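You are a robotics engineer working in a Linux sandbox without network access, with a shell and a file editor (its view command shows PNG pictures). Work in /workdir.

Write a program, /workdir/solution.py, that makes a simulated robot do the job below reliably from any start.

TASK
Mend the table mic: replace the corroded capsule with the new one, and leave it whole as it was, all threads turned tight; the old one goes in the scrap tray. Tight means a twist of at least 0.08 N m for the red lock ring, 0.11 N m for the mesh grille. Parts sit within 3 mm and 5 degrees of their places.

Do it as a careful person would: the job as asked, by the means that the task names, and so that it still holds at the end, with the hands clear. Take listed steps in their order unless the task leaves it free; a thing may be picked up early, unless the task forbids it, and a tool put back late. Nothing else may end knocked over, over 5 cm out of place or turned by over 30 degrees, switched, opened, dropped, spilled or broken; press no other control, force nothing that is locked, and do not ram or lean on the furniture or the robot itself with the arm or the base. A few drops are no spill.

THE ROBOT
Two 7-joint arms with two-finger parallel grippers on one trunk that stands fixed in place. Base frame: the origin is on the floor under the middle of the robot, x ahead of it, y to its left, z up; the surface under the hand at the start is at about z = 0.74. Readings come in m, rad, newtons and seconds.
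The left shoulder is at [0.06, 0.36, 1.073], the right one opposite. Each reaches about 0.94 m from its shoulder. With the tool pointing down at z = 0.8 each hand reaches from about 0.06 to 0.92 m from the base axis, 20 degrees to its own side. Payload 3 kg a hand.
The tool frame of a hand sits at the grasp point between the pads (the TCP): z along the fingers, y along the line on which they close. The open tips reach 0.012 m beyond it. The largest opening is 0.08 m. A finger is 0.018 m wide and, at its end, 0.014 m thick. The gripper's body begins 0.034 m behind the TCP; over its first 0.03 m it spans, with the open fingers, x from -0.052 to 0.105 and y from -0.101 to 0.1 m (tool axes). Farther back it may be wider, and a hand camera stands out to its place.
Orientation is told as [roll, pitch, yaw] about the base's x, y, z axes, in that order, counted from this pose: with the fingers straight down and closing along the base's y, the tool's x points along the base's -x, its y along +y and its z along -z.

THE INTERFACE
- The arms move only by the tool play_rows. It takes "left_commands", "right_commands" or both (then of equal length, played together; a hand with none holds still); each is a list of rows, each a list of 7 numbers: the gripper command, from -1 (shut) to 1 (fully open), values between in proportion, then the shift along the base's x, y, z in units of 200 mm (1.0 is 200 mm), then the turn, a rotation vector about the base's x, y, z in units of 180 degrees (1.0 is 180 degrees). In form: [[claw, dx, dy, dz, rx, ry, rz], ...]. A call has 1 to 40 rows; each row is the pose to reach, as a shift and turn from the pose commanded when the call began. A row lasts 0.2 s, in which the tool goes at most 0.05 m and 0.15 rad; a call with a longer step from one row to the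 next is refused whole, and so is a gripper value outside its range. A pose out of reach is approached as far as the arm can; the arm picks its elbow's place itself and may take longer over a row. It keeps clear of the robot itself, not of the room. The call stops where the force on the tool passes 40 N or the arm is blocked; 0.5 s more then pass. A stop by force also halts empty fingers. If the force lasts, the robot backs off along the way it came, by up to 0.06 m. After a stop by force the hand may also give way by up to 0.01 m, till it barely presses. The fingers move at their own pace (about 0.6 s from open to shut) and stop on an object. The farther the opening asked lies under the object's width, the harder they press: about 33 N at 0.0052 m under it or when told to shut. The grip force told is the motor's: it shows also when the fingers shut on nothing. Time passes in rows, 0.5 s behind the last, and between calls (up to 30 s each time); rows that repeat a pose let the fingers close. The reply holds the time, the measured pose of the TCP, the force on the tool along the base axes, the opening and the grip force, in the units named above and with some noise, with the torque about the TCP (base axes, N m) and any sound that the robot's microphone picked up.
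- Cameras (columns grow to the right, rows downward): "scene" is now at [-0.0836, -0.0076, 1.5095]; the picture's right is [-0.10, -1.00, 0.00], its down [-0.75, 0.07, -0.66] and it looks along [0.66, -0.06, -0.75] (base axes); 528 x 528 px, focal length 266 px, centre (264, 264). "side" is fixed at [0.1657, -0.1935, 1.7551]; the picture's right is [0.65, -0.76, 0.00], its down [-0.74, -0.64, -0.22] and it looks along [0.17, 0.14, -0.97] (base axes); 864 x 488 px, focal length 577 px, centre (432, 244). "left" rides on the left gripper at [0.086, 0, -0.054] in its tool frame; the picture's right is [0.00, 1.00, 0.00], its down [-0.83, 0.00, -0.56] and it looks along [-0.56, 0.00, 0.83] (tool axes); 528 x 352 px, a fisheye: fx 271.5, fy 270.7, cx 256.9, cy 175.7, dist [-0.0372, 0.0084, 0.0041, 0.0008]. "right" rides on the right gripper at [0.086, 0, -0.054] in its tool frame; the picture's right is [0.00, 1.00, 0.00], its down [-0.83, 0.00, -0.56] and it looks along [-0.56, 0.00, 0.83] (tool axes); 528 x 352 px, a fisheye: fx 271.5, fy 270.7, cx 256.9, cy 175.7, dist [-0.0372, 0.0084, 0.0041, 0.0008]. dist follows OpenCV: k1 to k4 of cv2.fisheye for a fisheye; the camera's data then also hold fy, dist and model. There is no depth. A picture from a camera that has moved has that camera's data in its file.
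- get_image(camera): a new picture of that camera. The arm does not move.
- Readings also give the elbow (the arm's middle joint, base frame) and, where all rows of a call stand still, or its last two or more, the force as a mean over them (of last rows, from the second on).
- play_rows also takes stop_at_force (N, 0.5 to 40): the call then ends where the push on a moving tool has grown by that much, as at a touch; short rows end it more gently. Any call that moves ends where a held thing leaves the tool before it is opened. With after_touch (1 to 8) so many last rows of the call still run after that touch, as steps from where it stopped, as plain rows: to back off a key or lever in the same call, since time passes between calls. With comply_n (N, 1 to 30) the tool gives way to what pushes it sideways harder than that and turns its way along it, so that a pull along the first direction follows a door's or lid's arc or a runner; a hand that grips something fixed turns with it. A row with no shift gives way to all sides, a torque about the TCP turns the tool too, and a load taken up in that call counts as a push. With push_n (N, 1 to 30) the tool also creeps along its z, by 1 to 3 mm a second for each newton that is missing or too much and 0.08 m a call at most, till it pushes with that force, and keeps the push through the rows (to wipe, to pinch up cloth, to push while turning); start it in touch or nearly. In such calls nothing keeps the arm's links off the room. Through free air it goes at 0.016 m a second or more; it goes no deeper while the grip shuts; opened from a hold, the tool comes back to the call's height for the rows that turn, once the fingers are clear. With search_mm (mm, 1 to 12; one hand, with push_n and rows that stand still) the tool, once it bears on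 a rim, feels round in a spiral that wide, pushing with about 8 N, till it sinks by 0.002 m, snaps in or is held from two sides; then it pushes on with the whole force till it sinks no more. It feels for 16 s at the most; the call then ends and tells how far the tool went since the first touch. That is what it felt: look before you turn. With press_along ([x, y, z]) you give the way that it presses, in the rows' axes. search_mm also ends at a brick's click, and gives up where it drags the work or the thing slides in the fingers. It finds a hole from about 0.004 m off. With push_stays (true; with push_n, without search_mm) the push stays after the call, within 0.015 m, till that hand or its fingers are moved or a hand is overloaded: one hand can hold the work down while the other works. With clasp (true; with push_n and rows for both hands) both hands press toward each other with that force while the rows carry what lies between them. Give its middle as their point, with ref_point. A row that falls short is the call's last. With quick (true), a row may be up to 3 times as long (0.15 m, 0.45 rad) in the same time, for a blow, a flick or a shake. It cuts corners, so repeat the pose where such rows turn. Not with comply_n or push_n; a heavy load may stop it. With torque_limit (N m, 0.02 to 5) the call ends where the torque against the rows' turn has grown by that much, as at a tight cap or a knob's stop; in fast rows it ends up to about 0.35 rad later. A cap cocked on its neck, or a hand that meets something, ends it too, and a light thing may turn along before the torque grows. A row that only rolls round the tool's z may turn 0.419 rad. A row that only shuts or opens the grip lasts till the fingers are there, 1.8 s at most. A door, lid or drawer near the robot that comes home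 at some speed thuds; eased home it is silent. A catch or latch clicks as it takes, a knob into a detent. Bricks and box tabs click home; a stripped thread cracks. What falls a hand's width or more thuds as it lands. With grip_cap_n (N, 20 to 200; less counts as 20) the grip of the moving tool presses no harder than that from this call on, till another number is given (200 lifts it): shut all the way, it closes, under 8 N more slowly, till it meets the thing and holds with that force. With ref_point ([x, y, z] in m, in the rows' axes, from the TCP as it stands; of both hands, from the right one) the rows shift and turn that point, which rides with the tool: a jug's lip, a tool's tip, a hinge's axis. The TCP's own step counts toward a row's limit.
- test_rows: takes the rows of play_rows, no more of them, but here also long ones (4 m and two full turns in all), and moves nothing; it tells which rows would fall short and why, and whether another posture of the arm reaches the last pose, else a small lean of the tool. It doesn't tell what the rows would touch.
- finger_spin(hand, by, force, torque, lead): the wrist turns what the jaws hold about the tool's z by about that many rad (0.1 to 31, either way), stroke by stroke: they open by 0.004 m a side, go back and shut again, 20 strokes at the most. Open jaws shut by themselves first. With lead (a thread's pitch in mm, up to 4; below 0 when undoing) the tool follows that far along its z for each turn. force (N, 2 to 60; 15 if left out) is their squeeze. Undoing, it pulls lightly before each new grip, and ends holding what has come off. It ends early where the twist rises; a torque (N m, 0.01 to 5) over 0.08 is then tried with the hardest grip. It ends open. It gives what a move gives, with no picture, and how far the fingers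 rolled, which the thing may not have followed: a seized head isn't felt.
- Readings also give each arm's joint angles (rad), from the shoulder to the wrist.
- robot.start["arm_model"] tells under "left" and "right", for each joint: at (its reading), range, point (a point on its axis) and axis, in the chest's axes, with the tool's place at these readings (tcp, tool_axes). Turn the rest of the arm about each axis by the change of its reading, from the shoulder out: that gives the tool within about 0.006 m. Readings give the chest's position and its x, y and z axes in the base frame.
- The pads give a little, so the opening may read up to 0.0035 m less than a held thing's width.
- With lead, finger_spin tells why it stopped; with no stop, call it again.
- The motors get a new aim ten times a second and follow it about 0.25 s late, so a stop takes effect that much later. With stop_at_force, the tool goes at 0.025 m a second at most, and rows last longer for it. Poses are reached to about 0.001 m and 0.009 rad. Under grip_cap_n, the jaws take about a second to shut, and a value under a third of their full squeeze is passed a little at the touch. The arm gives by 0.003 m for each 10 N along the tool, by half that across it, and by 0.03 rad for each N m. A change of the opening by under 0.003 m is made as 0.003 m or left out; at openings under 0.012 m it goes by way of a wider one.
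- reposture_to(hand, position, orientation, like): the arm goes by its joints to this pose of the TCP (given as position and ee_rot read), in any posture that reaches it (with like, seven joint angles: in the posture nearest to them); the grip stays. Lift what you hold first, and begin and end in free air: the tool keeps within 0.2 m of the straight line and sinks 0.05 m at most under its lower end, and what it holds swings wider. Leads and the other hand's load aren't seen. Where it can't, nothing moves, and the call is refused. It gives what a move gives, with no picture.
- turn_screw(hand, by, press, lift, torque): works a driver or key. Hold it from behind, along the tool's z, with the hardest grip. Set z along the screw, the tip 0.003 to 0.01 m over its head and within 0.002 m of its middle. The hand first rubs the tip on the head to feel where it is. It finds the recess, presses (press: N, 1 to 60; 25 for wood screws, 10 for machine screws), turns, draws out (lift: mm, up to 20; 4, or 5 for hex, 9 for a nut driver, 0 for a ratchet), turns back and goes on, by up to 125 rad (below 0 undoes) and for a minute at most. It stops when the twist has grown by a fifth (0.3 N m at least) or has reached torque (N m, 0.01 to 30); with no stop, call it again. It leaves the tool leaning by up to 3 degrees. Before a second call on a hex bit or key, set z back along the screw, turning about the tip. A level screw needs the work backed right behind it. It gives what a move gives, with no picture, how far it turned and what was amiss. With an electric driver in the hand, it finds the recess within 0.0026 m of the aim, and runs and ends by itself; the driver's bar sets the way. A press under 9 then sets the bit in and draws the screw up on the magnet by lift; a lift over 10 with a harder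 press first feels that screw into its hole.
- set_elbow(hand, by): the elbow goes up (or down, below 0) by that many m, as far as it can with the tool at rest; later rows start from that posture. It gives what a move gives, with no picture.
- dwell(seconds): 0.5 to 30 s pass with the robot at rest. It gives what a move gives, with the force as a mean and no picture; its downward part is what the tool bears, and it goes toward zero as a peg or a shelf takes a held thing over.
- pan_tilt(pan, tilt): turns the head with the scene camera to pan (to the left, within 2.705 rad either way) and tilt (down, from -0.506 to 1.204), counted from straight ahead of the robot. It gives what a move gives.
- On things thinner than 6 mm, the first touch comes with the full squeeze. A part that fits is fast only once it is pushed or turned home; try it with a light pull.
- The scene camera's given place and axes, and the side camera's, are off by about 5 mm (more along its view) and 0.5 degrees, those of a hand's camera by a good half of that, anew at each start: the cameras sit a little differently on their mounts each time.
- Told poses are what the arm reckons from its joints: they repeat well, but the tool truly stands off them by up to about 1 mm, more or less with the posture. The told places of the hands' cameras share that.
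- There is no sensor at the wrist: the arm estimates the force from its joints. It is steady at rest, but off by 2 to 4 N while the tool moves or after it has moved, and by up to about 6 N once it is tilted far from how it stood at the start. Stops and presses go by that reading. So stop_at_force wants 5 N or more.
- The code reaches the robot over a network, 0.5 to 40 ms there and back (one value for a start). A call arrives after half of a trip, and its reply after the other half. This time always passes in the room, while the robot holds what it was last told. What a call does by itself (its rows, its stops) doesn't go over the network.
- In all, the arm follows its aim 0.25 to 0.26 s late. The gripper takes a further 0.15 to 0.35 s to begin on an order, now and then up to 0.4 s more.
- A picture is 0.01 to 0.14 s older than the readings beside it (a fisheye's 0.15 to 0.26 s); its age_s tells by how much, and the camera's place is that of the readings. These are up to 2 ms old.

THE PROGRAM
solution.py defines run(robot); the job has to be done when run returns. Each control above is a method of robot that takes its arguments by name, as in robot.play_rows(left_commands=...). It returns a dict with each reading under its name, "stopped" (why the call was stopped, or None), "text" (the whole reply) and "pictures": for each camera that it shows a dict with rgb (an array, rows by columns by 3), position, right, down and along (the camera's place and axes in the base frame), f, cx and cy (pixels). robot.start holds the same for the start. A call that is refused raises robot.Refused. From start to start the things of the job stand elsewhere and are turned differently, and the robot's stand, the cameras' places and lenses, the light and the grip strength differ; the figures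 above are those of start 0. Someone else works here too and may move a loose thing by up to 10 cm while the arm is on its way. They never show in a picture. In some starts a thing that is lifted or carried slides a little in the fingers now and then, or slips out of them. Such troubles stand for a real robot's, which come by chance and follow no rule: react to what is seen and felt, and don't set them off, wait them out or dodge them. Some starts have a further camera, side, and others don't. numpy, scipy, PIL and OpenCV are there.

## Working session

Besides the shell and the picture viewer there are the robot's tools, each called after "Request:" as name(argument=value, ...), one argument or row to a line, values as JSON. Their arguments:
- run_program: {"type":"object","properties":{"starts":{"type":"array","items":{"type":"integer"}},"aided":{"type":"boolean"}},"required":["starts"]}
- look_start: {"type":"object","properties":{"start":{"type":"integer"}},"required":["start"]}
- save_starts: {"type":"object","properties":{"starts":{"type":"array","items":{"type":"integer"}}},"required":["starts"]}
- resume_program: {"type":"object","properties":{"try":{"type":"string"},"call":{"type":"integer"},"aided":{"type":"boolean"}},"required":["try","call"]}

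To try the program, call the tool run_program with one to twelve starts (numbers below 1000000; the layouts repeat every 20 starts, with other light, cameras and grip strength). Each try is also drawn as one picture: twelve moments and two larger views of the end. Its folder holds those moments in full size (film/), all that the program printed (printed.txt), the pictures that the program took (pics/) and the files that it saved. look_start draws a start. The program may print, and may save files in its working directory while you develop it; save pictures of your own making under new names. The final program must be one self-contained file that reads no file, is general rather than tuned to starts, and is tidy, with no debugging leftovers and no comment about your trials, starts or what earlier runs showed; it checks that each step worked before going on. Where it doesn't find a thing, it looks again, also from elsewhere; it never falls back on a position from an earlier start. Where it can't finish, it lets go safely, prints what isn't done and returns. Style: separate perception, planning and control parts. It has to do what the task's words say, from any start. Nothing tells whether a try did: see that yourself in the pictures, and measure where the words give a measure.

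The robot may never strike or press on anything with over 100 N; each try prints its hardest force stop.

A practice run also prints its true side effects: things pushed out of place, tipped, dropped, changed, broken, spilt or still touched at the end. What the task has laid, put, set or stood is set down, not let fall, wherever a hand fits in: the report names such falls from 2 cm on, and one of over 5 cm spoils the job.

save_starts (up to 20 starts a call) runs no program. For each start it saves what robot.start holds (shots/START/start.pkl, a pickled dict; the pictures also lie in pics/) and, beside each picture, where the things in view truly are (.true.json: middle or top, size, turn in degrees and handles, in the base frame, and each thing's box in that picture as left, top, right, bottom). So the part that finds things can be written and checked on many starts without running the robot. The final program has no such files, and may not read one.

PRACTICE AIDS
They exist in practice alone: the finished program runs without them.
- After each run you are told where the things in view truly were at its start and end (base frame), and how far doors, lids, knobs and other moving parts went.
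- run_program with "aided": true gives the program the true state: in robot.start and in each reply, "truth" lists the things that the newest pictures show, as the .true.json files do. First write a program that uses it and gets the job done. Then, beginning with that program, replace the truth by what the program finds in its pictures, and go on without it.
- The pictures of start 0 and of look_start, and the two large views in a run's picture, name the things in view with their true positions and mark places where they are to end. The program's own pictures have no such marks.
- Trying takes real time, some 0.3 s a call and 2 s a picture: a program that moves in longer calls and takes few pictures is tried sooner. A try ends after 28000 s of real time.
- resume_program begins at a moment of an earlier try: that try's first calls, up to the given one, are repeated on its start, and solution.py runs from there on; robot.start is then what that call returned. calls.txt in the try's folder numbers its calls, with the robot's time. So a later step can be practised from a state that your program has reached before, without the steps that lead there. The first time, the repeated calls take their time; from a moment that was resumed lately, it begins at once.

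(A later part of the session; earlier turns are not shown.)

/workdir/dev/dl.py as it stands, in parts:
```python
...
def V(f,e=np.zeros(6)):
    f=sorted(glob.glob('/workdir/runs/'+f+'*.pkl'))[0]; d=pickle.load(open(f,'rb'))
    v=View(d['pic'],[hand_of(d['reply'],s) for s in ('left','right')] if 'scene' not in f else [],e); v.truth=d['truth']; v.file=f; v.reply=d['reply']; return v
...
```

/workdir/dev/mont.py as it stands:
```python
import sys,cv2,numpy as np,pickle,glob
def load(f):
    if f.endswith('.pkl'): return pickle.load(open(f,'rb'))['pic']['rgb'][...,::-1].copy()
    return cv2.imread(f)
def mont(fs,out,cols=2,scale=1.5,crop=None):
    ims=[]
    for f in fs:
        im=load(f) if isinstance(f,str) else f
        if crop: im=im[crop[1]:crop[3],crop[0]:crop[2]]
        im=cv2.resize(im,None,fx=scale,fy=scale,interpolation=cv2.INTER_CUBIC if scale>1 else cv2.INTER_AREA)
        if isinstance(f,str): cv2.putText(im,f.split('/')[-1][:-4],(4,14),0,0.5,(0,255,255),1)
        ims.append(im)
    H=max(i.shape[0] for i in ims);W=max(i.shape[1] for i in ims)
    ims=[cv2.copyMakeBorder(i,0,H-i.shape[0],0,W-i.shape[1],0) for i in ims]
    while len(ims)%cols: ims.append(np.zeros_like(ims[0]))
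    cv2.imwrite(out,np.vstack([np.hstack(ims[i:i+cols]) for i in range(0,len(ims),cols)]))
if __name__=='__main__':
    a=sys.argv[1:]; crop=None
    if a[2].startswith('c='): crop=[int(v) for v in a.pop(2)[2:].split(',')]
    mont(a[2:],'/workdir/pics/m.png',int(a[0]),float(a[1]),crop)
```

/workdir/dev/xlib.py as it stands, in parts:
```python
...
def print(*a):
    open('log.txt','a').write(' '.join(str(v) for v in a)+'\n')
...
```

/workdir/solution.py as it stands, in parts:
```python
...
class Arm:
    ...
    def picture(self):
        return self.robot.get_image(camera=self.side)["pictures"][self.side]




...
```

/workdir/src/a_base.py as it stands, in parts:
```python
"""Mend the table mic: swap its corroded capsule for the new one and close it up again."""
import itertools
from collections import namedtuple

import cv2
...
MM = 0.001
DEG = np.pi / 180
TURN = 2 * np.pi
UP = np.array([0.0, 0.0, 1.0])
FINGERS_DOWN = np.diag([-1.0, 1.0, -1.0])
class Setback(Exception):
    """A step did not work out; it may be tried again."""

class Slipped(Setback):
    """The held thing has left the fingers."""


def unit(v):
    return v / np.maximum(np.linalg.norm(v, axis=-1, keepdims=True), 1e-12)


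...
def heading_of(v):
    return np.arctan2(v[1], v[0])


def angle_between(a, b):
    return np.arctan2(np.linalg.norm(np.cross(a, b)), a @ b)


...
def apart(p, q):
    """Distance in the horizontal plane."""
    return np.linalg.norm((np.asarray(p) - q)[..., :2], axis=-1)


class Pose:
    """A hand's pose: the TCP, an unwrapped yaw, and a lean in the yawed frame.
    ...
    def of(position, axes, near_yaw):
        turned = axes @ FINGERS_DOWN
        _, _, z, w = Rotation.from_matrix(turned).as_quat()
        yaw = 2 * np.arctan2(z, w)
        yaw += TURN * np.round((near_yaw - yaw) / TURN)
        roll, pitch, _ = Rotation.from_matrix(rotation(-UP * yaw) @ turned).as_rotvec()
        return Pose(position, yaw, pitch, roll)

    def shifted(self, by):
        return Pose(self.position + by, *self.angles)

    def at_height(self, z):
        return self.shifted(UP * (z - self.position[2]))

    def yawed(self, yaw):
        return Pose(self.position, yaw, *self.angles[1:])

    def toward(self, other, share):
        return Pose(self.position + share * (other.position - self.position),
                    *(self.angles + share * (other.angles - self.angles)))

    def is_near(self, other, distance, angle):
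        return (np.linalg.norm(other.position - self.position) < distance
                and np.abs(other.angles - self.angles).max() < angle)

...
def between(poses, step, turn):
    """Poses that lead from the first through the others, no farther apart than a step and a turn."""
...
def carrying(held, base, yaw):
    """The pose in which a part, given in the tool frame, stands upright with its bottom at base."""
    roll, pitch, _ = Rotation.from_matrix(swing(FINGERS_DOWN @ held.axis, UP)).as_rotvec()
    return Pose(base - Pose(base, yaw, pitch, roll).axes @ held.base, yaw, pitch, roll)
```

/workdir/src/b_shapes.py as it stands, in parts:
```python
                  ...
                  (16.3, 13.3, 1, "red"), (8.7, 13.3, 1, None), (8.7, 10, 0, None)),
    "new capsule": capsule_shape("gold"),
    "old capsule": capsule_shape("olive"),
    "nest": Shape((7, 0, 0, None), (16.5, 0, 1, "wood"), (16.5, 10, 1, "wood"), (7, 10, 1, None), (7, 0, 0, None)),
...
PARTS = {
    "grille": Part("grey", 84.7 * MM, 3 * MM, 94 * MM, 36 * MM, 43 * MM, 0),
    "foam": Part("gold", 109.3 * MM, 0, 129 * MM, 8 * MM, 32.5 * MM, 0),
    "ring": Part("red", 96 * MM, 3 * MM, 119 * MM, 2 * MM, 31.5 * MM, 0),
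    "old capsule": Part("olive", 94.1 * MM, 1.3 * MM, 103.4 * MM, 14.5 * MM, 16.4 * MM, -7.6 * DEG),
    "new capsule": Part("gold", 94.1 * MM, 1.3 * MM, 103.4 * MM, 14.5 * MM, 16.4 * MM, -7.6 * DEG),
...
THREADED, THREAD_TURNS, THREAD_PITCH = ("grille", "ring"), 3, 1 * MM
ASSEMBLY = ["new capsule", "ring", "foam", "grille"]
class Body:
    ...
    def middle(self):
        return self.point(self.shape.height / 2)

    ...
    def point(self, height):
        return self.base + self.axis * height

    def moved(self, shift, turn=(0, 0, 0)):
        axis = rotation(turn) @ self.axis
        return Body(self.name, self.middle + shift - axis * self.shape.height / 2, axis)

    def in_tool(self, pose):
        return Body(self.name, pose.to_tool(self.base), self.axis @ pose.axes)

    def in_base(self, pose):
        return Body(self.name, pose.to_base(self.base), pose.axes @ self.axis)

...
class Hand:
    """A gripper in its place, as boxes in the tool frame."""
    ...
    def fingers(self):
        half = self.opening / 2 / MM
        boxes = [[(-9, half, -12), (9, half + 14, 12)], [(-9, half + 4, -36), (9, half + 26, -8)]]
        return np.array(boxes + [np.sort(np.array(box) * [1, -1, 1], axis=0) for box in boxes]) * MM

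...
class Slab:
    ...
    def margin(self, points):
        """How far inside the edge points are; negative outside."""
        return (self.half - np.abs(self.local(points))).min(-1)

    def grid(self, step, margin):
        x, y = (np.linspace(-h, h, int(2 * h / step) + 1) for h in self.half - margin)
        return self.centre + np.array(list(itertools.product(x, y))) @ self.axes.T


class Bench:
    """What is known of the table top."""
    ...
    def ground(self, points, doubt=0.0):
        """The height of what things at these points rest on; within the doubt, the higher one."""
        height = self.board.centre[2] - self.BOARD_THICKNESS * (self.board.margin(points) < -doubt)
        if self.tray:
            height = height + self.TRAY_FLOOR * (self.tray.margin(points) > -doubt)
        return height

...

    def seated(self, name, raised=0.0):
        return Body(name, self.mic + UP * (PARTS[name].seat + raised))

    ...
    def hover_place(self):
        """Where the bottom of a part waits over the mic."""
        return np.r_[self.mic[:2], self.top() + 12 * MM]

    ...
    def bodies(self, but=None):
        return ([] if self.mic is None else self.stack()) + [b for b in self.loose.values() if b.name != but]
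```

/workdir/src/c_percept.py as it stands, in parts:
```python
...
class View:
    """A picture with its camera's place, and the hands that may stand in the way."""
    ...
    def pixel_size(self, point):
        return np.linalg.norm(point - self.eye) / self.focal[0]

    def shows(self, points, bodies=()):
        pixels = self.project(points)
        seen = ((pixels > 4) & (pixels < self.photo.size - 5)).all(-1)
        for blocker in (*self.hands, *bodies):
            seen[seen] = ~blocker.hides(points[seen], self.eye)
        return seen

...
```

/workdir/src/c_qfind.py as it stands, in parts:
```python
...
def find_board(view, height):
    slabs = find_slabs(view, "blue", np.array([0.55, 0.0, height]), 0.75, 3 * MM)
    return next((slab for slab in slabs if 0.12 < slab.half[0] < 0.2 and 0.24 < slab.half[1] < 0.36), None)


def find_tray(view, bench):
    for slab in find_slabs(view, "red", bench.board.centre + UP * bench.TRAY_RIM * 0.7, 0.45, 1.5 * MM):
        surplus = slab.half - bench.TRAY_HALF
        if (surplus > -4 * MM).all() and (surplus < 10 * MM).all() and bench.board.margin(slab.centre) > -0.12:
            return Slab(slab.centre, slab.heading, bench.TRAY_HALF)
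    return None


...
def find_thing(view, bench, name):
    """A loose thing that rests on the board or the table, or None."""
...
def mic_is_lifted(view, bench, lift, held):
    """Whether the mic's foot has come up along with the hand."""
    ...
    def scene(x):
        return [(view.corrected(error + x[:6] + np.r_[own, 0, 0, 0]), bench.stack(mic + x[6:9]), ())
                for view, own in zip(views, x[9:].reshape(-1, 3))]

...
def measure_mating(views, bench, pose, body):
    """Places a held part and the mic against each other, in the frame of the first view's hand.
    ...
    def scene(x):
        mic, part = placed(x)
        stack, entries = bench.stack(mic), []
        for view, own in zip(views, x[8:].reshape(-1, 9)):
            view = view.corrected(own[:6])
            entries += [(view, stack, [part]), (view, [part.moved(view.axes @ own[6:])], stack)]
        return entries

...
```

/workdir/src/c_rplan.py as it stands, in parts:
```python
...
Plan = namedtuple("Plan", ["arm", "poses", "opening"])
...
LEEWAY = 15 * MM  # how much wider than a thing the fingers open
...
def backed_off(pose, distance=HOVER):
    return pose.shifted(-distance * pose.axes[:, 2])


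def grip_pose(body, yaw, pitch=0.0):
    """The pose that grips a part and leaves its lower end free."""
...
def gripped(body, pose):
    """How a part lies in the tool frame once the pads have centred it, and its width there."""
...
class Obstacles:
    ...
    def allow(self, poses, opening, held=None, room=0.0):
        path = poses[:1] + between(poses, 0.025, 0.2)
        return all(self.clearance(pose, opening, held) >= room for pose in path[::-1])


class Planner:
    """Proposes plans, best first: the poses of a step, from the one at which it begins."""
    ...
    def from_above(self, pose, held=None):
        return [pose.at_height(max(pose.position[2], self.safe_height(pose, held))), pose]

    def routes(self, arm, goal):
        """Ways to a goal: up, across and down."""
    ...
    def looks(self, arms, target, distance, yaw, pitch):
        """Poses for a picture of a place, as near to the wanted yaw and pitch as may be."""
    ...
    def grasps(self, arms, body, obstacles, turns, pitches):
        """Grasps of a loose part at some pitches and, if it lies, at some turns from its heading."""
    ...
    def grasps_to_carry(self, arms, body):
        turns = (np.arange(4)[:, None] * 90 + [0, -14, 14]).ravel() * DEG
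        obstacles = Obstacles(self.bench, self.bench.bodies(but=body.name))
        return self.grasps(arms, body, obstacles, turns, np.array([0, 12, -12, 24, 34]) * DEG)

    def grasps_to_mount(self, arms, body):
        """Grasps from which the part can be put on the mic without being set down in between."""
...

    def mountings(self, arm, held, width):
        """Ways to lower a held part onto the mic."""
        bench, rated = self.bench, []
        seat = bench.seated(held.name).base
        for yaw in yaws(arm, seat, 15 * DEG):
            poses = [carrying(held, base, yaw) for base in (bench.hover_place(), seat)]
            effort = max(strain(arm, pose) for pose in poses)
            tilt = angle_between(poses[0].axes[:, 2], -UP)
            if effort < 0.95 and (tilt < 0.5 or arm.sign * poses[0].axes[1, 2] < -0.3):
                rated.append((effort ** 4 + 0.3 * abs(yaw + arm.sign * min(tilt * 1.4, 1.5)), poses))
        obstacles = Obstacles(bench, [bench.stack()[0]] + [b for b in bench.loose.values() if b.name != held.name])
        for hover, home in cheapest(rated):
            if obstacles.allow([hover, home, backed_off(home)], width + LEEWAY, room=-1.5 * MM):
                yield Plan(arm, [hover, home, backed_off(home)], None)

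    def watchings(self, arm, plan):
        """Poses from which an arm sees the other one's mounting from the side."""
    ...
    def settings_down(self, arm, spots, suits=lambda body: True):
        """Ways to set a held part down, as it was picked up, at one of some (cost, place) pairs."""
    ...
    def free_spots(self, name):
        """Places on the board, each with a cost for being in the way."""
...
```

```bash
cd /workdir; cat > src/d_control.py <<'EOF'
# ======================================================================================
# Control
# ======================================================================================

class Arm:
    """One arm: turns poses into rows and keeps track of what it was told, holds and reads."""

    MAX_ROWS = 40

    def __init__(self, robot, side, sounds):
        self.robot, self.side, self.sounds = robot, side, sounds
        self.sign = 1 if side == "left" else -1
        self.reply = robot.start
        model = robot.start["arm_model"][side]
        chest = np.array(robot.start["chest axes"]).T
        self.shoulder = robot.start["chest position"] + chest @ model["point"][0]
        self.roll_range = np.sort(self.sign * np.array(model["range"][6]))
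        self.home = Pose(self.shoulder + [0.36, self.sign * 0.15, 0.02], 0.0)
        self.camera_error, self.position_error = np.zeros(6), np.zeros(3)
        self.opening = Hand.WIDEST
        self.held, self.held_width, self.held_lean = None, 0.0, np.zeros(2)
        position = np.array(self.read("position"))
        self.aim = Pose(position, heading_of(position - self.shoulder) + self.sign * self.read("joint angles")[6])
        self.aim = self.pose

    def read(self, name):
        return self.reply[f"{self.side}_{name}"]

    @property
    def pose(self):
        axes = Rotation.from_euler("xyz", self.read("ee_rot")).as_matrix() @ FINGERS_DOWN
        return Pose.of(self.read("position") - self.position_error, axes, self.aim.yaw)

    @property
    def hand(self):
        return Hand(self.pose, self.read("width"))

    @property
    def load(self):
        return self.held.in_base(self.pose)

    def correct_position(self, error):
        """Takes off all further readings how far the arm misjudges its place."""
        self.position_error = self.position_error + error
        self.aim = self.aim.shifted(-error)

    def yaw_range(self, position, margin):
        """The yaws that the wrist allows at a position."""
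        return heading_of(position - self.shoulder) + self.roll_range + [margin, -margin]

    def picture(self):
        picture = self.robot.get_image(camera=self.side)["pictures"][self.side]
        return {**picture, "position": picture["position"] - self.position_error}

    def _rows(self, path):
        rows, last = [], np.zeros(3)
        for pose, opening in path:
            turn = Rotation.from_matrix(pose.axes @ self.aim.axes.T).as_rotvec()
            last = min((turn + k * TURN * unit(turn) for k in (0, -1, 1)), key=lambda t: np.linalg.norm(t - last))
            row = 2 * opening / Hand.WIDEST - 1, *(pose.position - self.aim.position) / 0.2, *last / np.pi
            rows.append([float(value) for value in row])
        return {f"{self.side}_commands": rows}

    def _steady(self, poses):
        return [(pose, self.opening) for pose in poses]

    def _play(self, path, **options):
        """Plays rows of (pose, opening); returns why they were stopped, or None."""
        for first in range(0, len(path), self.MAX_ROWS):
            piece = path[first:first + self.MAX_ROWS]
            self.reply = self.robot.play_rows(**self._rows(piece), **options)
            self.sounds += re.findall(r"snap|pop|crack", " ".join(re.findall(r"heard.*", self.reply["text"])))
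            stopped, short = self.reply["stopped"], "out of reach" in self.reply["text"]
            self.aim, self.opening = piece[-1]
            if stopped or short or "push_n" in options:
                axes = self.pose.axes
                self.aim = min((pose for pose, _ in piece), key=lambda pose: np.linalg.norm(pose.axes - axes))
                self.aim = self.pose
            if self.held and self.read("width") < min(self.held_width, PARTS[self.held.name].width) - 7 * MM:
                name, self.held = self.held.name, None
                raise Setback(f"the {name} slipped out of the fingers")
            if short:
                raise Setback(f"the {self.side} hand fell short of a pose")
            if stopped:
                return stopped
        return None

    def reaches(self, poses):
        path = self._steady(between([self.aim, *poses], 0.25, 0.6))
        try:
            return len(path) <= self.MAX_ROWS and "short" not in self.robot.test_rows(**self._rows(path))["text"]
        except self.robot.Refused:
            return False

    def go(self, *poses, step=0.04, rest=0, learn=0.3):
        """Moves through free air and rests for some rows; learns a share of how far it ends off its aim."""
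        path = []
        for start, end in zip([self.aim, *poses], poses):
            if end is poses[-1] or not start.is_near(end, 0.5 * MM, 0.5 * DEG):
                path += path[-1:] + between([start, end], step, 0.14)
        stopped = self._play(self._steady(path + path[-1:] * rest))
        if stopped:
            raise Setback(f"the {self.side} hand was {stopped}")
        self.aim = self.aim.toward(self.pose, learn)

    def settle(self, goal):
        """Comes to rest at a nearby pose as exactly as the readings allow."""
        for _ in range(4):
            self.go(goal, step=0.008, rest=2, learn=0.7)
            if self.pose.is_near(goal, 0.3 * MM, 0.3 * DEG):
                return

    def feel(self, goal, force=7.0, step=5 * MM):
        """Moves until it meets something; returns whether it did."""
        return bool(self._play(self._steady(between([self.aim, goal], step, 0.05)), stop_at_force=force))

    def touch(self, goal, step=5 * MM):
        """Like feel, but makes sure that a stop was no whim of the force reading."""
        for _ in range(4):
            start = self.aim
            if not self.feel(goal, step=step):
                return False
            if start.is_near(self.aim, 1.5 * MM, 1):
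                break
            step = min(step, 1.5 * MM)
        return True

    def set_opening(self, opening):
        """Opens or shuts the fingers, and lets go of what they held; returns the width reached."""
        self.held = None
        if abs(min(opening, Hand.WIDEST) - self.opening) > 1 * MM:
            self._play([(self.aim, min(opening, Hand.WIDEST))])
        return self.read("width")

    def hold(self, held):
        """Takes note of a part, given in the tool frame, that the fingers have shut on."""
        self.held, self.held_width, self.held_lean = held, self.read("width"), self.aim.angles[1:]

    def regrip(self, pose, opening):
        """Opens, rolls to a pose on the same upright axis and shuts there; returns the width reached."""
        start = pose.yawed(self.aim.yaw)
        path = [self.aim, *between([self.aim, start], 5 * MM, 0.05), *between([start, pose], 1, 0.41), pose]
        if self._play([(p, opening) for p in path] + [(pose, 0.0)]):
            raise Setback(f"the {self.side} hand met something while it rolled back")
        return self.read("width")

    def twist(self, pose, rate, **options):
        """Rolls to a pose on the same upright axis by rate a row; returns whether it was stopped."""
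        start = pose.yawed(self.aim.yaw)
        path = between([self.aim, start], 5 * MM, 0.05) + between([start, pose], 1, rate)
        return bool(self._play(self._steady(path), **options))

    def torque(self):
        """The twist on the resting hand about the upright, as a mean of some readings."""
        readings = []
        for _ in range(4):
            self._play(self._steady([self.aim]))
            readings.append(self.read("wrist_torque")[2])
        return np.mean(readings)


EOF
cat > src/e_job.py <<'EOF'
# ======================================================================================
# The job
# ======================================================================================

class Job:
    """Does the next step that the state of the bench calls for, until none is left."""

    TABLE_HEIGHT = 0.74
    MOST_SETBACKS = 14
    TIGHT = 0.19  # N m: what the threads need, and the doubt of the reading

    def __init__(self, robot):
        self.robot, self.sounds = robot, []
        self.left, self.right = self.arms = [Arm(robot, side, self.sounds) for side in ("left", "right")]
        self.bench = self.planner = None
        self.calibrated, self.fastened, self.checked = [], set(), False

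    # ---- The order of things

    def run(self):
        upset = False
        for _ in range(self.MOST_SETBACKS):
            try:
                if upset:
                    self.clear_hands()
                while (step := self.next_step()):
                    NOTE("=====", step[0].__name__, [getattr(a, "side", a) for a in step[1:]])
                    step[0](*step[1:])
                print("The mic is mended.")
                return
            except (Setback, self.robot.Refused) as setback:
                print(f"Setback: {setback}")
                NOTE("!!!!!", setback)
                upset = True
        self.give_up()

    def next_step(self):
        bench = self.bench
        if bench is None:
            return (self.find_bench,)
        for arm in (self.right, self.left):
            if arm not in self.calibrated:
                return self.calibrate, arm
        for name in PARTS:
            if name not in bench.mounted and name not in bench.loose:
                return self.search, name
        if "old capsule" in bench.mounted:
            return self.take_off, bench.mounted[-1]
        if not bench.is_in_tray("old capsule"):
            return (self.scrap,)
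        if bench.mounted and not {"ring", "foam"} <= set(bench.mounted) | self.fastened and not self.is_clicked():
            return (self.press_capsule,)
        if bench.mounted and bench.mounted[-1] in THREADED and bench.mounted[-1] not in self.fastened:
            return self.tighten, bench.mounted[-1]
        if len(bench.mounted) < len(ASSEMBLY):
            return self.put_on, ASSEMBLY[len(bench.mounted)]
        return None if self.checked else (self.check,)

    def is_clicked(self):
        return "ring" in self.fastened or self.sounds[-1:] == ["snap"]

    def clear_hands(self):
        """Lets go safely, and takes the hands out of the way."""
        for arm in sorted(self.arms, key=lambda arm: arm.held is not None) if self.bench else ():
            if arm.held:
                arm.go(self.planner.from_above(arm.aim, arm.held)[0], step=0.01)
                self.set_down(arm, self.planner.free_spots(arm.held.name))
            else:
                arm.set_opening(max(arm.opening, arm.read("width") + LEEWAY))
            self.send_home(arm)

    def give_up(self):
        for _ in range(3):
            try:
                self.clear_hands()
                break
            except (Setback, self.robot.Refused) as setback:
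                print(f"Setback: {setback}")
        mounted, undone = self.bench.mounted if self.bench else ["old capsule"], []
        if not (self.bench and self.bench.is_in_tray("old capsule")):
            undone.append("the old capsule is not in the tray")
        for name in ASSEMBLY:
            if name not in mounted or "old capsule" in mounted:
                undone.append(f"the {name} has not been fitted")
            elif name in THREADED and name not in self.fastened:
                undone.append(f"the {name} is not tight")
        print("Not done: " + "; ".join(undone or ["the last check"]) + ".")

    # ---- Moving and looking

    def other(self, arm):
        return self.right if arm is self.left else self.left

    def begin(self, plans, alone=True):
        """Takes an arm to the first pose of the best plan that is within reach; returns that plan."""
        for plan in itertools.islice(plans, 10):
            arm = plan.arm
            if alone:
                self.send_home(self.other(arm))
            for route in self.planner.routes(arm, plan.poses[0]):
                if arm.reaches(route + plan.poses[1:]):
                    arm.go(*route, rest=2)
                    if plan.opening is not None:
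                        arm.set_opening(plan.opening)
                    return plan
        raise NoWay("no pose for the next step is within reach")

    def send_home(self, arm):
        if not arm.aim.is_near(arm.home, 0.02, 0.1):
            self.begin([Plan(arm, [arm.home], Hand.WIDEST)], alone=False)

    def view(self, arm, in_the_way=()):
        return View(arm.picture(), [arm.hand, self.other(arm).hand, *in_the_way], arm.camera_error)

    def look(self, arm):
        """Takes a picture and notes where the mic and the loose things in it are now."""
        bench, view = self.bench, self.view(arm, [arm.load] if arm.held else [])
        for name, body in bench.loose.items():
            if view.shows(body.middle[None], bench.bodies(but=name)).all() and view.pixel_size(body.middle) < 1.5 * MM:
                bench.loose[name] = find_thing(view, bench, name) or body
        return view

    def survey(self, arm):
        """Looks over the board for the mic, the tray and what lies about."""
        bench = self.bench
        for shift, yaw in itertools.product((0, 0.12, -0.12), (0, -arm.sign * 1.2)):
            self.begin(self.planner.looks([arm], bench.board.centre + [0, shift, 0], 0.4, yaw, 30 * DEG))
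            view = self.view(arm)
            if not shift and not yaw:
                bench.board = find_board(view, bench.board.centre[2]) or bench.board
            bench.tray = find_tray(view, bench) or bench.tray
            mic = find_mic(view, bench)
            if mic is not None:
                bench.mic = mic
                for name in ["new capsule", "nest"]:
                    if name not in bench.mounted and (body := find_thing(view, bench, name)):
                        bench.loose[name] = body
                if bench.tray:
                    return
        raise Setback("the mic or the tray is not to be seen")

    def find_mic(self, arm):
        """Places the mic from where the hand stands; returns the view, or None if it has moved away."""
        view = self.look(arm)
        mic = find_mic(view, self.bench)
        if mic is None:
            self.survey(arm)
            return None
        moved, self.bench.mic = apart(mic, self.bench.mic), mic
        return view if moved < 10 * MM else None

    def stand_over_mic(self, arm, yaw):
        """Places the mic from straight above; returns the view."""
        for _ in range(3):
            self.begin([Plan(arm, [Pose(self.bench.hover_place() + UP * 35 * MM, yaw)], Hand.WIDEST)])
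            view = self.find_mic(arm)
            if view:
                return view
        raise Setback("the mic is not to be seen from above")

    def height_on_mic(self, name):
        """Looks at the mic from the side; returns how far over its seat a part sits, or None."""
        for yaw in (0, -2.2):
            self.begin(self.planner.looks([self.left], self.bench.hover_place() - UP * 0.035, 0.17, yaw, -20 * DEG))
            view = self.find_mic(self.left)
            rise = height_on_mic(view, self.bench, name) if view else None
            if rise is not None:
                return rise
        return None

    # ---- Steps that find things

    def find_bench(self):
        height = self.TABLE_HEIGHT + Bench.BOARD_THICKNESS
        board = find_board(View(self.robot.start["pictures"]["scene"]), height)
        if board is None:
            for arm in self.arms:
                arm.go(arm.home.at_height(max(arm.home.position[2], arm.aim.position[2])), arm.home)
        for pan, tilt in itertools.product((0, -0.5, 0.5), (0.9, 1.15)):
            if board is None:
                self.robot.pan_tilt(pan=pan, tilt=tilt)
                board = find_board(View(self.robot.get_image(camera="scene")["pictures"]["scene"]), height)
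        if board is None:
            raise Setback("the board is not to be seen")
        self.bench = Bench(board)
        self.planner = Planner(self.bench, self.arms)

    def calibrate(self, arm):
        """Learns from views of the mic how this arm's camera and readings are off."""
        bench, views, mics = self.bench, [], []
        self.survey(arm)
        first, last = arm.yaw_range(bench.mic, 55 * DEG)[::-arm.sign]
        for share, pitch in ((0.25, 25), (0, 0), (0.5, 0), (1, 0), (1, -25)):
            yaw = first + share * (last - first)
            if pitch:
                self.begin(self.planner.looks([arm], bench.mic + UP * 0.1, 0.205, yaw, pitch * DEG))
            else:
                self.begin([Plan(arm, [Pose(bench.hover_place() + UP * 40 * MM, yaw)], Hand.WIDEST)])
            view = self.view(arm)
            mic = find_mic(view, bench)
            if mic is not None:
                views.append(view)
                mics.append(mic)
                bench.mic = mic
        result = calibrate(views, mics, bench) if len(views) >= 4 else None
        if result is None:
            raise Setback(f"the {arm.side} camera's views of the mic do not agree")
        arm.camera_error, bench.mic = result
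        if self.calibrated:
            error = bench.mic - self.mic_at_first
            arm.correct_position(error if np.linalg.norm(error) < 4 * MM else UP * error[2])
            bench.mic = bench.mic - arm.position_error
        self.mic_at_first, bench.board.centre[2] = bench.mic, bench.mic[2]
        self.calibrated.append(arm)

    def search(self, name):
        """Looks for a part on the mic, then on and round the board."""
        bench = self.bench
        if bench.takes(name) and self.height_on_mic(name) is not None:
            bench.mounted.append(name)
            return
        places = [bench.board.centre, *sorted(bench.board.grid(0.22, 0.02), key=lambda place: apart(place, bench.mic))]
        for yaw, place in itertools.product((0, 1.6, -1.6), places):
            arms = sorted(self.arms, key=lambda arm: apart(arm.aim.position, place))[:1]
            try:
                plan = self.begin(self.planner.looks(arms, place, 0.36, yaw, 20 * DEG))
            except NoWay:
                continue
            if body := find_thing(self.look(plan.arm), bench, name):
                bench.loose[name] = body
                return
        raise Setback(f"the {name} is not to be found")

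    def check(self):
        """Looks once more at the tray and the mic, and takes the hands away."""
        self.begin(self.planner.looks([self.left], self.bench.tray.centre, 0.25, 0, 10 * DEG))
        self.bench.tray = find_tray(self.look(self.left), self.bench) or self.bench.tray
        rise = self.height_on_mic("grille")
        if rise is None or rise > 1.5 * MM:
            self.fastened.discard("grille")
            raise Setback("the grille does not look home")
        self.clear_hands()
        self.checked = True

    # ---- Steps that carry things

    def pick(self, name, grasps):
        """Picks up a loose part by one of grasps(body); returns the arm."""
        bench, seen_from = self.bench, None
        for _ in range(5):
            plan = self.begin(grasps(bench.loose[name]))
            arm = plan.arm
            if seen_from and arm.aim.is_near(seen_from, 15 * MM, 15 * DEG):
                break
            seen_from, body = arm.aim, find_thing(self.look(arm), bench, name)
            if body is None:
                del bench.loose[name]
                raise Setback(f"the {name} is no longer where it was")
            bench.loose[name] = body
        else:
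            raise Setback(f"the {name} does not look the same twice")
        pose = plan.poses[-1]
        if arm.touch(pose) and not arm.aim.is_near(pose, 2 * MM, 1):
            raise Setback(f"the fingers met something on their way to the {name}")
        held, width = gripped(bench.loose[name], arm.pose)
        if abs(arm.set_opening(0) - width) > 3.5 * MM:
            arm.set_opening(plan.opening)
            raise Setback(f"the fingers did not close on the {name}")
        arm.hold(held)
        del bench.loose[name]
        arm.go(arm.aim.shifted(UP * 15 * MM), self.planner.from_above(pose, held)[0], step=0.02)
        return arm

    def set_down(self, arm, spots, suits=lambda body: True):
        bench = self.bench
        self.begin(self.planner.settings_down(arm, spots, suits))
        self.look(arm)
        pose = self.begin(self.planner.settings_down(arm, spots, suits)).poses[-1]
        arm.go(pose.shifted(UP * 18 * MM), step=0.02)
        if not arm.touch(pose.shifted(-UP * 12 * MM), step=2 * MM):
            raise Setback(f"the {arm.held.name} did not meet the ground")
        body = arm.load
        bench.loose[body.name] = body.moved(UP * (bench.ground(body.middle) - body.lowest))
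        arm.set_opening(arm.held_width + LEEWAY)
        arm.go(backed_off(arm.aim), step=0.015, rest=2)
        self.look(arm)

    def scrap(self):
        if not self.left.held:
            arm = self.pick("old capsule", lambda body: self.planner.grasps_to_carry(self.arms, body))
            if arm is self.right:
                self.set_down(arm, self.planner.free_spots("old capsule"))
                return
        self.set_down(self.left, [(0, self.bench.tray.centre)])

    def fetch(self, name):
        """Picks up a part so that it can be mounted, if need be after moving it to a better place."""
        arms = self.arms[::-1] if name == "new capsule" else self.arms
        for _ in range(3):
            try:
                return self.pick(name, lambda body: self.planner.grasps_to_mount(arms, body))
            except NoWay:
                arm = self.pick(name, lambda body: self.planner.grasps_to_carry(arms, body))
                self.set_down(arm, self.planner.free_spots(name), lambda body: self.planner.lies_well(arms, body))
        raise Setback(f"the {name} cannot be gripped the right way")

    # ---- Steps on the mic

    def grip_on_mic(self, name, yaw):
        """Shuts the left hand on the top part of the mic; returns how far over its seat that sits."""
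        arm, part = self.left, PARTS[name]
        rise = height_on_mic(self.stand_over_mic(arm, yaw), self.bench, name)
        if rise is None:
            self.bench.mounted.pop()
            raise Setback(f"the {name} is not to be seen on the mic")
        rise = 0.0 if rise < 1.2 * MM else rise
        pose = grip_pose(self.bench.seated(name, rise), yaw)
        arm.set_opening(part.width + LEEWAY)
        arm.settle(backed_off(pose, 35 * MM))
        if arm.touch(pose) and not arm.aim.is_near(pose, 2 * MM, 1):
            raise Setback(f"the fingers met something on their way to the {name}")
        arm.settle(pose)
        self.make_sure_of_grip(name, arm.set_opening(0))
        return rise

    @staticmethod
    def make_sure_of_grip(name, width):
        if abs(width - PARTS[name].width) > 3.5 * MM:
            raise Setback(f"the fingers did not close on the {name}")

    def take_off(self, name):
        arm, bench = self.left, self.bench
        low, high = arm.yaw_range(bench.mic, 25 * DEG)
        rise = self.grip_on_mic(name, low if name in THREADED else 0.0)
        seat = grip_pose(bench.seated(name), low)
        turns, wanted = rise / THREAD_PITCH * 0, THREAD_TURNS + 0.4 if name in THREADED else 0
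        while True:
            while turns < wanted:
                if turns:
                    self.make_sure_of_grip(name, arm.regrip(arm.aim.yawed(low), PARTS[name].width + LEEWAY))
                turns += (high - low) / TURN
                pose = seat.yawed(high).shifted(UP * min(turns, THREAD_TURNS) * THREAD_PITCH)
                if arm.twist(pose, 0.3):
                    raise Setback(f"the {name} does not turn")
            gripping, part = arm.aim, bench.seated(name, max(rise, min(turns, THREAD_TURNS) * THREAD_PITCH))
            held = part.in_tool(arm.pose)
            arm.go(gripping.shifted(UP * 8 * MM), step=2 * MM, rest=2)
            if not mic_is_lifted(self.view(arm), bench, 8 * MM, held.in_base(arm.pose)):
                break
            arm.go(gripping, step=2 * MM)
            if name not in THREADED or turns > 2 * THREAD_TURNS:
                raise Setback(f"the {name} does not come off")
            wanted = turns + 0.5
        bench.mounted.pop()
        self.fastened.discard(name)
        arm.hold(held)
        arm.go(self.planner.from_above(arm.aim, held)[0], step=0.01)
        if name == "old capsule":
            self.scrap()
        else:
            self.set_down(arm, self.planner.free_spots(name))

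    def put_on(self, name):
        bench, part = self.bench, PARTS[name]
        arm = self.fetch(name)
        for _ in range(3):
            plan = self.begin(self.planner.mountings(arm, arm.held, arm.held_width))
            if self.find_mic(arm):
                break
        watcher, yaw = self.other(arm), plan.poses[0].yaw
        self.begin(self.planner.watchings(watcher, plan), alone=False)
        for _ in range(3):
            self.align(arm, watcher, yaw)
            if self.lower(arm, yaw):
                break
        else:
            raise Setback(f"the {name} does not go onto the mic")
        arm.set_opening(part.width + LEEWAY)
        bench.mounted.append(name)
        if name == "new capsule":
            self.sounds.clear()
        arm.go(backed_off(arm.aim), step=0.01)
        self.send_home(watcher)

    def align(self, arm, watcher, yaw):
        """Brings the held part squarely over the mic, by the pictures of both hands."""
        bench = self.bench
        for _ in range(4):
            arm.settle(carrying(arm.held, bench.hover_place(), yaw))
            result = measure_mating([self.view(arm), self.view(watcher)], bench, arm.pose, arm.load)
            if result is None:
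                raise Setback(f"the {arm.held.name} is not to be seen in the hand")
            bench.mic, part = result
            arm.held = part.in_tool(arm.pose)
            if arm.pose.is_near(carrying(arm.held, bench.hover_place(), yaw), 2 * MM, 2 * DEG):
                return

    def lower(self, arm, yaw):
        """Feels the held part down onto its seat; returns whether it got there."""
        name = arm.held.name
        part, home = PARTS[name], carrying(arm.held, self.bench.seated(name).base, yaw)
        entry = home.shifted(UP * (part.entry - part.seat + 2 * MM))
        arm.settle(carrying(arm.held, self.bench.hover_place(), yaw))
        if arm.touch(entry):
            return False
        for aside in np.array([(0, 0, 0), (1, 0, 0), (-1, 0, 0), (0, 1, 0), (0, -1, 0)]) * 0.7 * MM:
            arm.settle(entry.shifted(aside))
            met = arm.touch(home.shifted(aside - UP * 4 * MM), step=1.5 * MM)
            rise = arm.pose.position[2] - home.position[2]
            NOTE("lowered", met, rise * 1000)
            if met and rise < part.play + 2 * MM:
                return True
            arm.go(arm.aim.at_height(entry.position[2]), step=4 * MM)
        return False

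    def press_capsule(self):
        """Pushes the new capsule home with the shut fingertips."""
        arm = self.left
        self.stand_over_mic(arm, 0.0)
        capsule = self.bench.seated("new capsule")
        top = Pose(capsule.point(capsule.shape.height + Hand.TIP), 0.0)
        arm.set_opening(0)
        arm.go(top.shifted(UP * 12 * MM), step=0.01)
        self.sounds.clear()
        for force in (25, 31):
            if arm.touch(top.shifted(-UP * 5 * MM), step=2 * MM) and not self.is_clicked():
                arm.feel(top.shifted(-UP * 14 * MM), force, 1 * MM)
        arm.go(top.shifted(UP * 30 * MM), step=5 * MM)
        if not self.is_clicked():
            raise Setback("the new capsule does not click home")

    def tighten(self, name):
        """Screws a part down: briskly while its thread is sure to be free, then slowly till it is tight."""
        arm, opening = self.left, PARTS[name].width + LEEWAY
        low, high = arm.yaw_range(self.bench.mic, 25 * DEG)
        rise = self.grip_on_mic(name, high)
        seat, turns = grip_pose(self.bench.seated(name), high), 0.0
        brisk = min(rise / THREAD_PITCH, THREAD_TURNS) - 0.9
        while turns < THREAD_TURNS + 2.5:
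            if arm.aim.yaw < low + 10 * DEG:
                self.make_sure_of_grip(name, arm.regrip(arm.aim.yawed(high).at_height(arm.pose.position[2]), opening))
            start, fast = arm.aim.yaw, turns < brisk - 0.05
            yaw = max(low, start - (brisk - turns) * TURN) if fast else low
            height = max(min(rise, PARTS[name].play) - (turns + (start - yaw) / TURN) * THREAD_PITCH, 0) - 0.7 * MM
            stopped = arm.twist(seat.yawed(yaw).shifted(UP * height), 0.3 if fast else 0.08, torque_limit=0.25)
            turns += (start - arm.aim.yaw) / TURN
            NOTE("turns", turns, fast, stopped)
            if stopped:
                twist = arm.torque()
                arm.set_opening(opening)
                twist -= arm.torque()
                NOTE("twist", twist)
                if twist > self.TIGHT:
                    break
                self.make_sure_of_grip(name, arm.set_opening(0))
        else:
            raise Setback(f"the {name} does not come tight")
        arm.go(backed_off(arm.aim), step=0.015)
        rise = self.height_on_mic(name)
        if rise is None or rise > 1.2 * MM:
            raise Setback(f"the {name} is tight but not home")
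        self.fastened.add(name)


def run(robot):
    Job(robot).run()
EOF
python3 - <<'EOF'
p='/workdir/src/a_base.py'; s=open(p).read()
s=s.replace("import itertools\n","import itertools\nimport re\n")
s=s.replace('''class Slipped(Setback):
    """The held thing has left the fingers."""''','''class NoWay(Setback):
    """None of the plans for a step is within reach."""''')
open(p,'w').write(s)
p='/workdir/src/b_shapes.py'; s=open(p).read()
s=s.replace('''    def seated(self, name, raised=0.0):''','''    def is_in_tray(self, name):
        return name in self.loose and self.tray.margin(self.loose[name].middle) > 8 * MM

    def takes(self, name):
        """Whether the next place on the mic is this part's."""
        if not self.mounted:
            return name.endswith("capsule")
        return [name] == ASSEMBLY[len(self.mounted):][:1]

    def seated(self, name, raised=0.0):''')
open(p,'w').write(s)
p='/workdir/src/c_rplan.py'; s=open(p).read()
s=s.replace('''    def mountings(self, arm, held, width):''','''    def lies_well(self, arms, body):
        """Whether a part could be picked up for mounting from here, even after rolling a little."""
        rolled = [body.moved(np.zeros(3), UP * turn) for turn in (0, -0.3, 0.3)]
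        return all(next(self.grasps_to_mount(arms, place), None) for place in rolled)

    def mountings(self, arm, held, width):''')
open(p,'w').write(s)
EOF
cat > src/z_dev.py <<'EOF'


# ---- dev wrapper
import pickle, time, builtins, traceback
np.set_printoptions(suppress=True, precision=3, linewidth=250)
def log(*a):
    with open('log.txt', 'a') as f: f.write(' '.join(f'{v:.3f}' if isinstance(v, float) else str(v) for v in a) + '\n')
NOTE = log
SPY = [None]
def DRAW(scene):
    spy = SPY[0]; job = SPY[1]
    for arm in job.arms:
        if arm.held:
            name = {'old capsule': 'corroded', 'new capsule': 'new'}.get(arm.held.name, arm.held.name)
            t, m = spy.thing(name), spy.thing('table mic')
            if t and m:
                part, mic = scene[1][1][0], scene[0][1][0]
                log('   CHECK part-mic est', (part.middle - mic.base) * 1000, 'true', (np.array(t['centre']) - [*m['centre'][:2], 0.749]) * 1000, 'tilt', np.degrees(angle_between(part.axis, UP)), t['tilt'])
class Spy:
    def __init__(s, r):
        s._r = r; s.start = r.start; s.Refused = r.Refused; s.n = 0; s.k = 0; s.last = r.start; s.truth = r.start.get('truth'); s.t0 = time.process_time(); s.seen = {}
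    def __getattr__(s, name):
        f = getattr(s._r, name)
        def call(**kw):
            cpu = time.process_time() - s.t0; cpu = f'cpu {cpu:.1f}' if cpu > 1 else ''
            r = f(**kw); s.n += 1
            if r.get('truth'): s.truth = r['truth']
            opts = {k: v for k, v in kw.items() if not k.endswith('_commands')}
            if 'left_position' in r:
                s.last = r
                h = 'left' if 'left_commands' in kw else 'right' if 'right_commands' in kw else kw.get('hand', 'left')
                extra = [l[:150] for l in r['text'].split('\n') if not l.startswith(('t:', 'left_', 'right_', 'chest', 'head ')) and 'allow a turn' not in l and 'so far' not in l]
                log(f"#{s.n}", str(r['t']), h[0], len(kw.get(h + '_commands', [])), r[h + '_position'], np.round(np.degrees(r[h + '_ee_rot'][::-1]), 1).tolist(), 'F', r.get(h + '_mean force', r[h + '_contact_force']), 'Tz', str(r[h + '_wrist_torque'][2]), 'w', str(r[h + '_width']), opts or '', extra or '', cpu)
            elif name == 'get_image':
                s.k += 1; cam = kw['camera']; job = SPY[1]
                state = None
                if job.bench:
                    b = job.bench
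                    state = dict(board=(b.board.centre.copy(), b.board.heading, b.board.half), tray=b.tray and (b.tray.centre, b.tray.heading, b.tray.half), mic=b.mic, mounted=list(b.mounted),
                                 loose={k: (v.base, v.axis) for k, v in b.loose.items()},
                                 arms={a.side: dict(cam=a.camera_error, pos=a.position_error, yaw=a.aim.yaw, held=a.held and (a.held.name, a.held.base, a.held.axis)) for a in job.arms})
                pickle.dump(dict(pic=r['pictures'][cam], truth=r.get('truth'), state=state, reply={k: v for k, v in s.last.items() if k != 'pictures'}), open(f'x{s.k:03d}_{cam}.pkl', 'wb'))
                log(f'#{s.n} pic x{s.k:03d}', cam, cpu)
                for t in r.get('truth') or []:
                    if 'centre' in t and 'leaflet' not in t['name'] and 'board' not in t['name']:
                        now = (t['centre'], t['tilt'], t['yaw'] if 'mic' in t['name'] else 0)
                        old = s.seen.get(t['name'])
                        if old is None or np.abs(np.subtract(old[0], now[0])).max() > 0.0015 or abs(old[1] - now[1]) > 2 or abs(old[2] - now[2]) > 1:
                            s.seen[t['name']] = now; log('      T', t['name'], t['centre'], 'yaw', str(t['yaw']), 'tilt', t['tilt'])
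            elif 'short' in r['text'] or name != 'test_rows' or cpu:
                log(f'#{s.n}', name, r['text'][:170], cpu)
            s.t0 = time.process_time()
            return r
        return call
    def thing(s, name):
        for t in s.truth or []:
            if name in t['name'] and 'centre' in t: return t
def run(robot):
    spy = Spy(robot); job = Job(spy); SPY[:] = [spy, job]
    try:
        job.run()
    except Exception:
        log(traceback.format_exc()); raise
EOF
cat > build.py <<'EOF'
#!/usr/bin/env python3
"""build.py [dev|final] [extra.py]"""
import sys,os,re
mode=sys.argv[1]
files=sorted(f for f in os.listdir('/workdir/src') if f[1]=='_' and f[0]<'y' and f.endswith('.py'))
src=''.join(open('/workdir/src/'+f).read() for f in files)
if mode=='dev':
    src+=open('/workdir/src/z_dev.py').read()
    for e in sys.argv[2:]: src+='\n'+open(e).read()
else:
    src=''.join(l for l in src.splitlines(True) if not l.lstrip().startswith(('NOTE(','DRAW(')))
    for i,l in enumerate(src.splitlines()):
        if len(l)>120: print('long line',i+1,len(l),l[:60])
compile(src,'solution.py','exec')
open('/workdir/solution.py','w').write(src); print(mode,len(src.splitlines()),'lines')
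EOF
python3 build.py dev; python3 -m pyflakes --version 2>&1 | head -1; python3 --version
```

```text
dev 1786 lines
python3.13: No module named pyflakes
Python 3.13.15
```

```bash
cd /workdir; ls dev; cat dev/t3.py | head -50; python3 - <<'EOF'
import json,glob
for s in range(20):
    th={}
    for f in glob.glob(f'/workdir/shots/{s}/pics/*.true.json'):
        for t in json.load(open(f))['things']:
            if 'centre' in t: th[t['name']]=t
    m=th['table mic']; c=th.get('new capsule')
    print(s,m['centre'],m['yaw'],c and (c['centre'],c['yaw'],c['tilt']),th['blue project board']['yaw'])
EOF
```

```text
cal_100_left.npy
cal_100_right.npy
cal_101_left.npy
cal_101_right.npy
cal_103_left.npy
cal_103_right.npy
cal_107_left.npy
cal_107_right.npy
cal_114_left.npy
cal_114_right.npy
cam2.npy
dl.py
e1.py
e10.py
e11.py
e2.py
e3.py
e4.py
e5.py
e6.py
e7.py
e8.py
e9.py
fit0.py
fit1.py
mont.py
t1.py
t2.py
t3.py
tq.sh
xlib.py
from dl import *
import time
for i in range(20):
    d=pickle.load(open(f'../shots/{i}/start.pkl','rb')); v=View(d['pictures']['scene']); b=find_board(v,0.75)
    t=[t for t in json.load(open(glob.glob(f'../shots/{i}/pics/*scene.true.json')[0]))['things'] if 'board' in t['name']]
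    print(i,b and ((b.centre-t[0]['centre'])[:2]*1000 if t else 0,round(b.heading/DEG,1),b.half*1000),end='; ')
print({d['pictures'][k].get('model') for k in ('left','right')})
ims=[]
for st in (100,101,103,107,114):
  for side,ks in (('left',(1,3)),('right',(7,13))):
    c=np.load(f'cal_{st}_{side}.npy'); B=None
    for k in ks:
        t0=time.time(); v=V(f'014_start{st}/x{k:03d}',c[:6]); NOTES.clear()
        if B is None:
            B=Bench(find_board(v,c[8])); B.mic=find_mic(v,B); B.tray=find_tray(v,B)
            print(st,side,'board',(B.board.centre-T(v,'board'))*1000,B.board.half*1000,'mic',(B.mic-c[6:])*1000,'tray',B.tray and (B.tray.centre-T(v,'tray'))*1000)
        B.loose={}
        for n in ('nest','new capsule'):
            b=find_thing(v,B,n)
            if b: B.loose[n]=b
        b=B.loose.get('new capsule')
        print('   ',k,b and (b.middle-T(v,'new'))*1000,b and round(heading_of(b.axis)/DEG),[(n[0],round(n[1],2),round(n[2],2)) for n in NOTES],'%.1fs'%(time.time()-t0))
        if B.loose: ims.append(overlay(v,list(B.loose.values()),380,focus=b,pad=22))
show(ims,5)
0 [0.32, -0.145, 0.8] -90.0 ([0.346, -0.232, 0.76], 147.0, 98) -90.0Traceback (most recent call last):
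  File "<stdin>", line 8, in <module>
KeyError: 'blue project board'
```

```bash
cd /workdir/dev; python3 - <<'EOF'
from dl import *
for s in range(20):
    th={}
    for f in glob.glob(f'/workdir/shots/{s}/pics/*.true.json'):
        for t in json.load(open(f))['things']:
            if 'centre' in t: th[t['name']]=t
    m=th['table mic']; c=th.get('new capsule')
    print(s,m['centre'],m['yaw'],c and (c['centre'],c['yaw'],c['tilt']))
for st in (100,101,103,107,114):
    c=np.load(f'cal_{st}_right.npy'); v=V(f'014_start{st}/x007',c[:6]); B=Bench(find_board(v,c[8])); B.mic=find_mic(v,B)
    v=V(f'014_start{st}/x013',c[:6]); n=find_thing(v,B,'nest'); b=find_thing(v,B,'new capsule')
    print(st,heading_of(b.axis)/DEG,[(t['yaw'],t['tilt']) for t in v.truth if 'new' in t['name']], n and n.base-B.mic)
EOF
```

```text
0 [0.32, -0.145, 0.8] -90.0 ([0.346, -0.232, 0.76], 147.0, 98)
1 [0.42, -0.045, 0.8] -90.0 ([0.601, -0.247, 0.751], -68.0, 98)
2 [0.32, -0.145, 0.8] -90.0 ([0.414, -0.297, 0.76], 146.0, 98)Traceback (most recent call last):
  File "<stdin>", line 7, in <module>
KeyError: 'table mic'
```

```bash
cd /workdir/dev; cat > lay.py <<'EOF'
import glob,json,numpy as np
def layout(s):
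    th={}
    for f in glob.glob(f'/workdir/shots/{s}/pics/*.true.json'):
        for t in json.load(open(f))['things']:
            if 'centre' in t: th[t['name']]=t
    for k,off in (('table mic',(0,0)),('mesh grille',(0,0)),('blue project board',(0.06,0.12)),('scrap tray',(0.155,0.33)),('microphone leaflet',(0.355,0.12))):
        if k in th: m=np.r_[np.array(th[k]['centre'][:2])-off,0.749]; break
    return m,th.get('new capsule')
EOF
python3 - <<'EOF'
from dl import *
from lay import layout
for s in range(20):
    m,c=layout(s); print(s,m,c and (np.array(c['centre'])-m,c['yaw'],c['tilt']))
for st in (100,101,103,107,114):
    c=np.load(f'cal_{st}_right.npy'); v=V(f'014_start{st}/x007',c[:6]); B=Bench(find_board(v,c[8])); B.mic=find_mic(v,B)
    v=V(f'014_start{st}/x013',c[:6]); n=find_thing(v,B,'nest'); b=find_thing(v,B,'new capsule')
    print(st,heading_of(b.axis)/DEG,[(t['yaw'],t['tilt']) for t in v.truth if 'new' in t['name']], n and n.base-B.mic)
EOF
```

```text
0 [ 0.32 -0.14  0.75] (array([ 0.03, -0.09,  0.01]), 147.0, 98)
1 [ 0.42 -0.04  0.75] (array([ 0.18, -0.2 ,  0.  ]), -68.0, 98)
2 [ 0.32 -0.14  0.75] (array([ 0.09, -0.15,  0.01]), 146.0, 98)
3 [0.32 0.01 0.75] (array([ 0.11, -0.11,  0.01]), -59.0, 98)
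4 [ 0.47 -0.14  0.75] (array([ 0.14, -0.11,  0.01]), -135.0, 98)
5 [ 0.42 -0.14  0.75] (array([ 0.06, -0.14,  0.01]), 126.0, 98)
6 [ 0.52 -0.2   0.75] (array([ 0.14, -0.09,  0.01]), -43.0, 98)
7 [ 0.32 -0.2   0.75] (array([ 0.15, -0.08,  0.01]), 168.0, 98)
8 [ 0.32 -0.1   0.75] (array([ 0.15, -0.1 ,  0.01]), 116.0, 98)
9 [ 0.47 -0.04  0.75] (array([ 0.15, -0.15,  0.01]), -32.0, 98)
10 [0.37 0.01 0.75] (array([ 0.11, -0.11,  0.01]), -49.0, 98)
11 [0.47 0.01 0.75] (array([ 0.16, -0.15,  0.01]), 146.0, 98)
12 [ 0.47 -0.04  0.75] (array([ 0.09, -0.15,  0.01]), 144.0, 98)
13 [0.32 0.01 0.75] (array([ 0.13, -0.15,  0.01]), -109.0, 98)
14 [ 0.32 -0.14  0.75] (array([ 0.17, -0.22,  0.  ]), -154.0, 98)
15 [ 0.32 -0.04  0.75] (array([ 0.16, -0.07,  0.01]), 161.0, 98)
16 [ 0.37 -0.1   0.75] (array([ 0.11, -0.11,  0.01]), 177.0, 98)
17 [ 0.37 -0.1   0.75] (array([ 0.16, -0.09,  0.01]), -90.0, 98)
18 [ 0.32 -0.04  0.75] (array([ 0.09, -0.14,  0.01]), -12.0, 98)
19 [0.37 0.01 0.75] (array([ 0.11, -0.14,  0.01]), -142.0, 98)
100 145.19069386671518 [(147.0, 98)] [ 0.16 -0.13 -0.  ]
101 -18.381037966072387 [(-68.0, 98)] [ 0.16 -0.12  0.  ]
103 -59.319536728564266 [(-59.0, 98)] [ 0.16 -0.13  0.  ]
107 166.9338503619904 [(168.0, 98)] [ 0.16 -0.13  0.  ]
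114 -82.48829426733137 [(-154.0, 98)] [ 0.16 -0.13 -0.  ]
```

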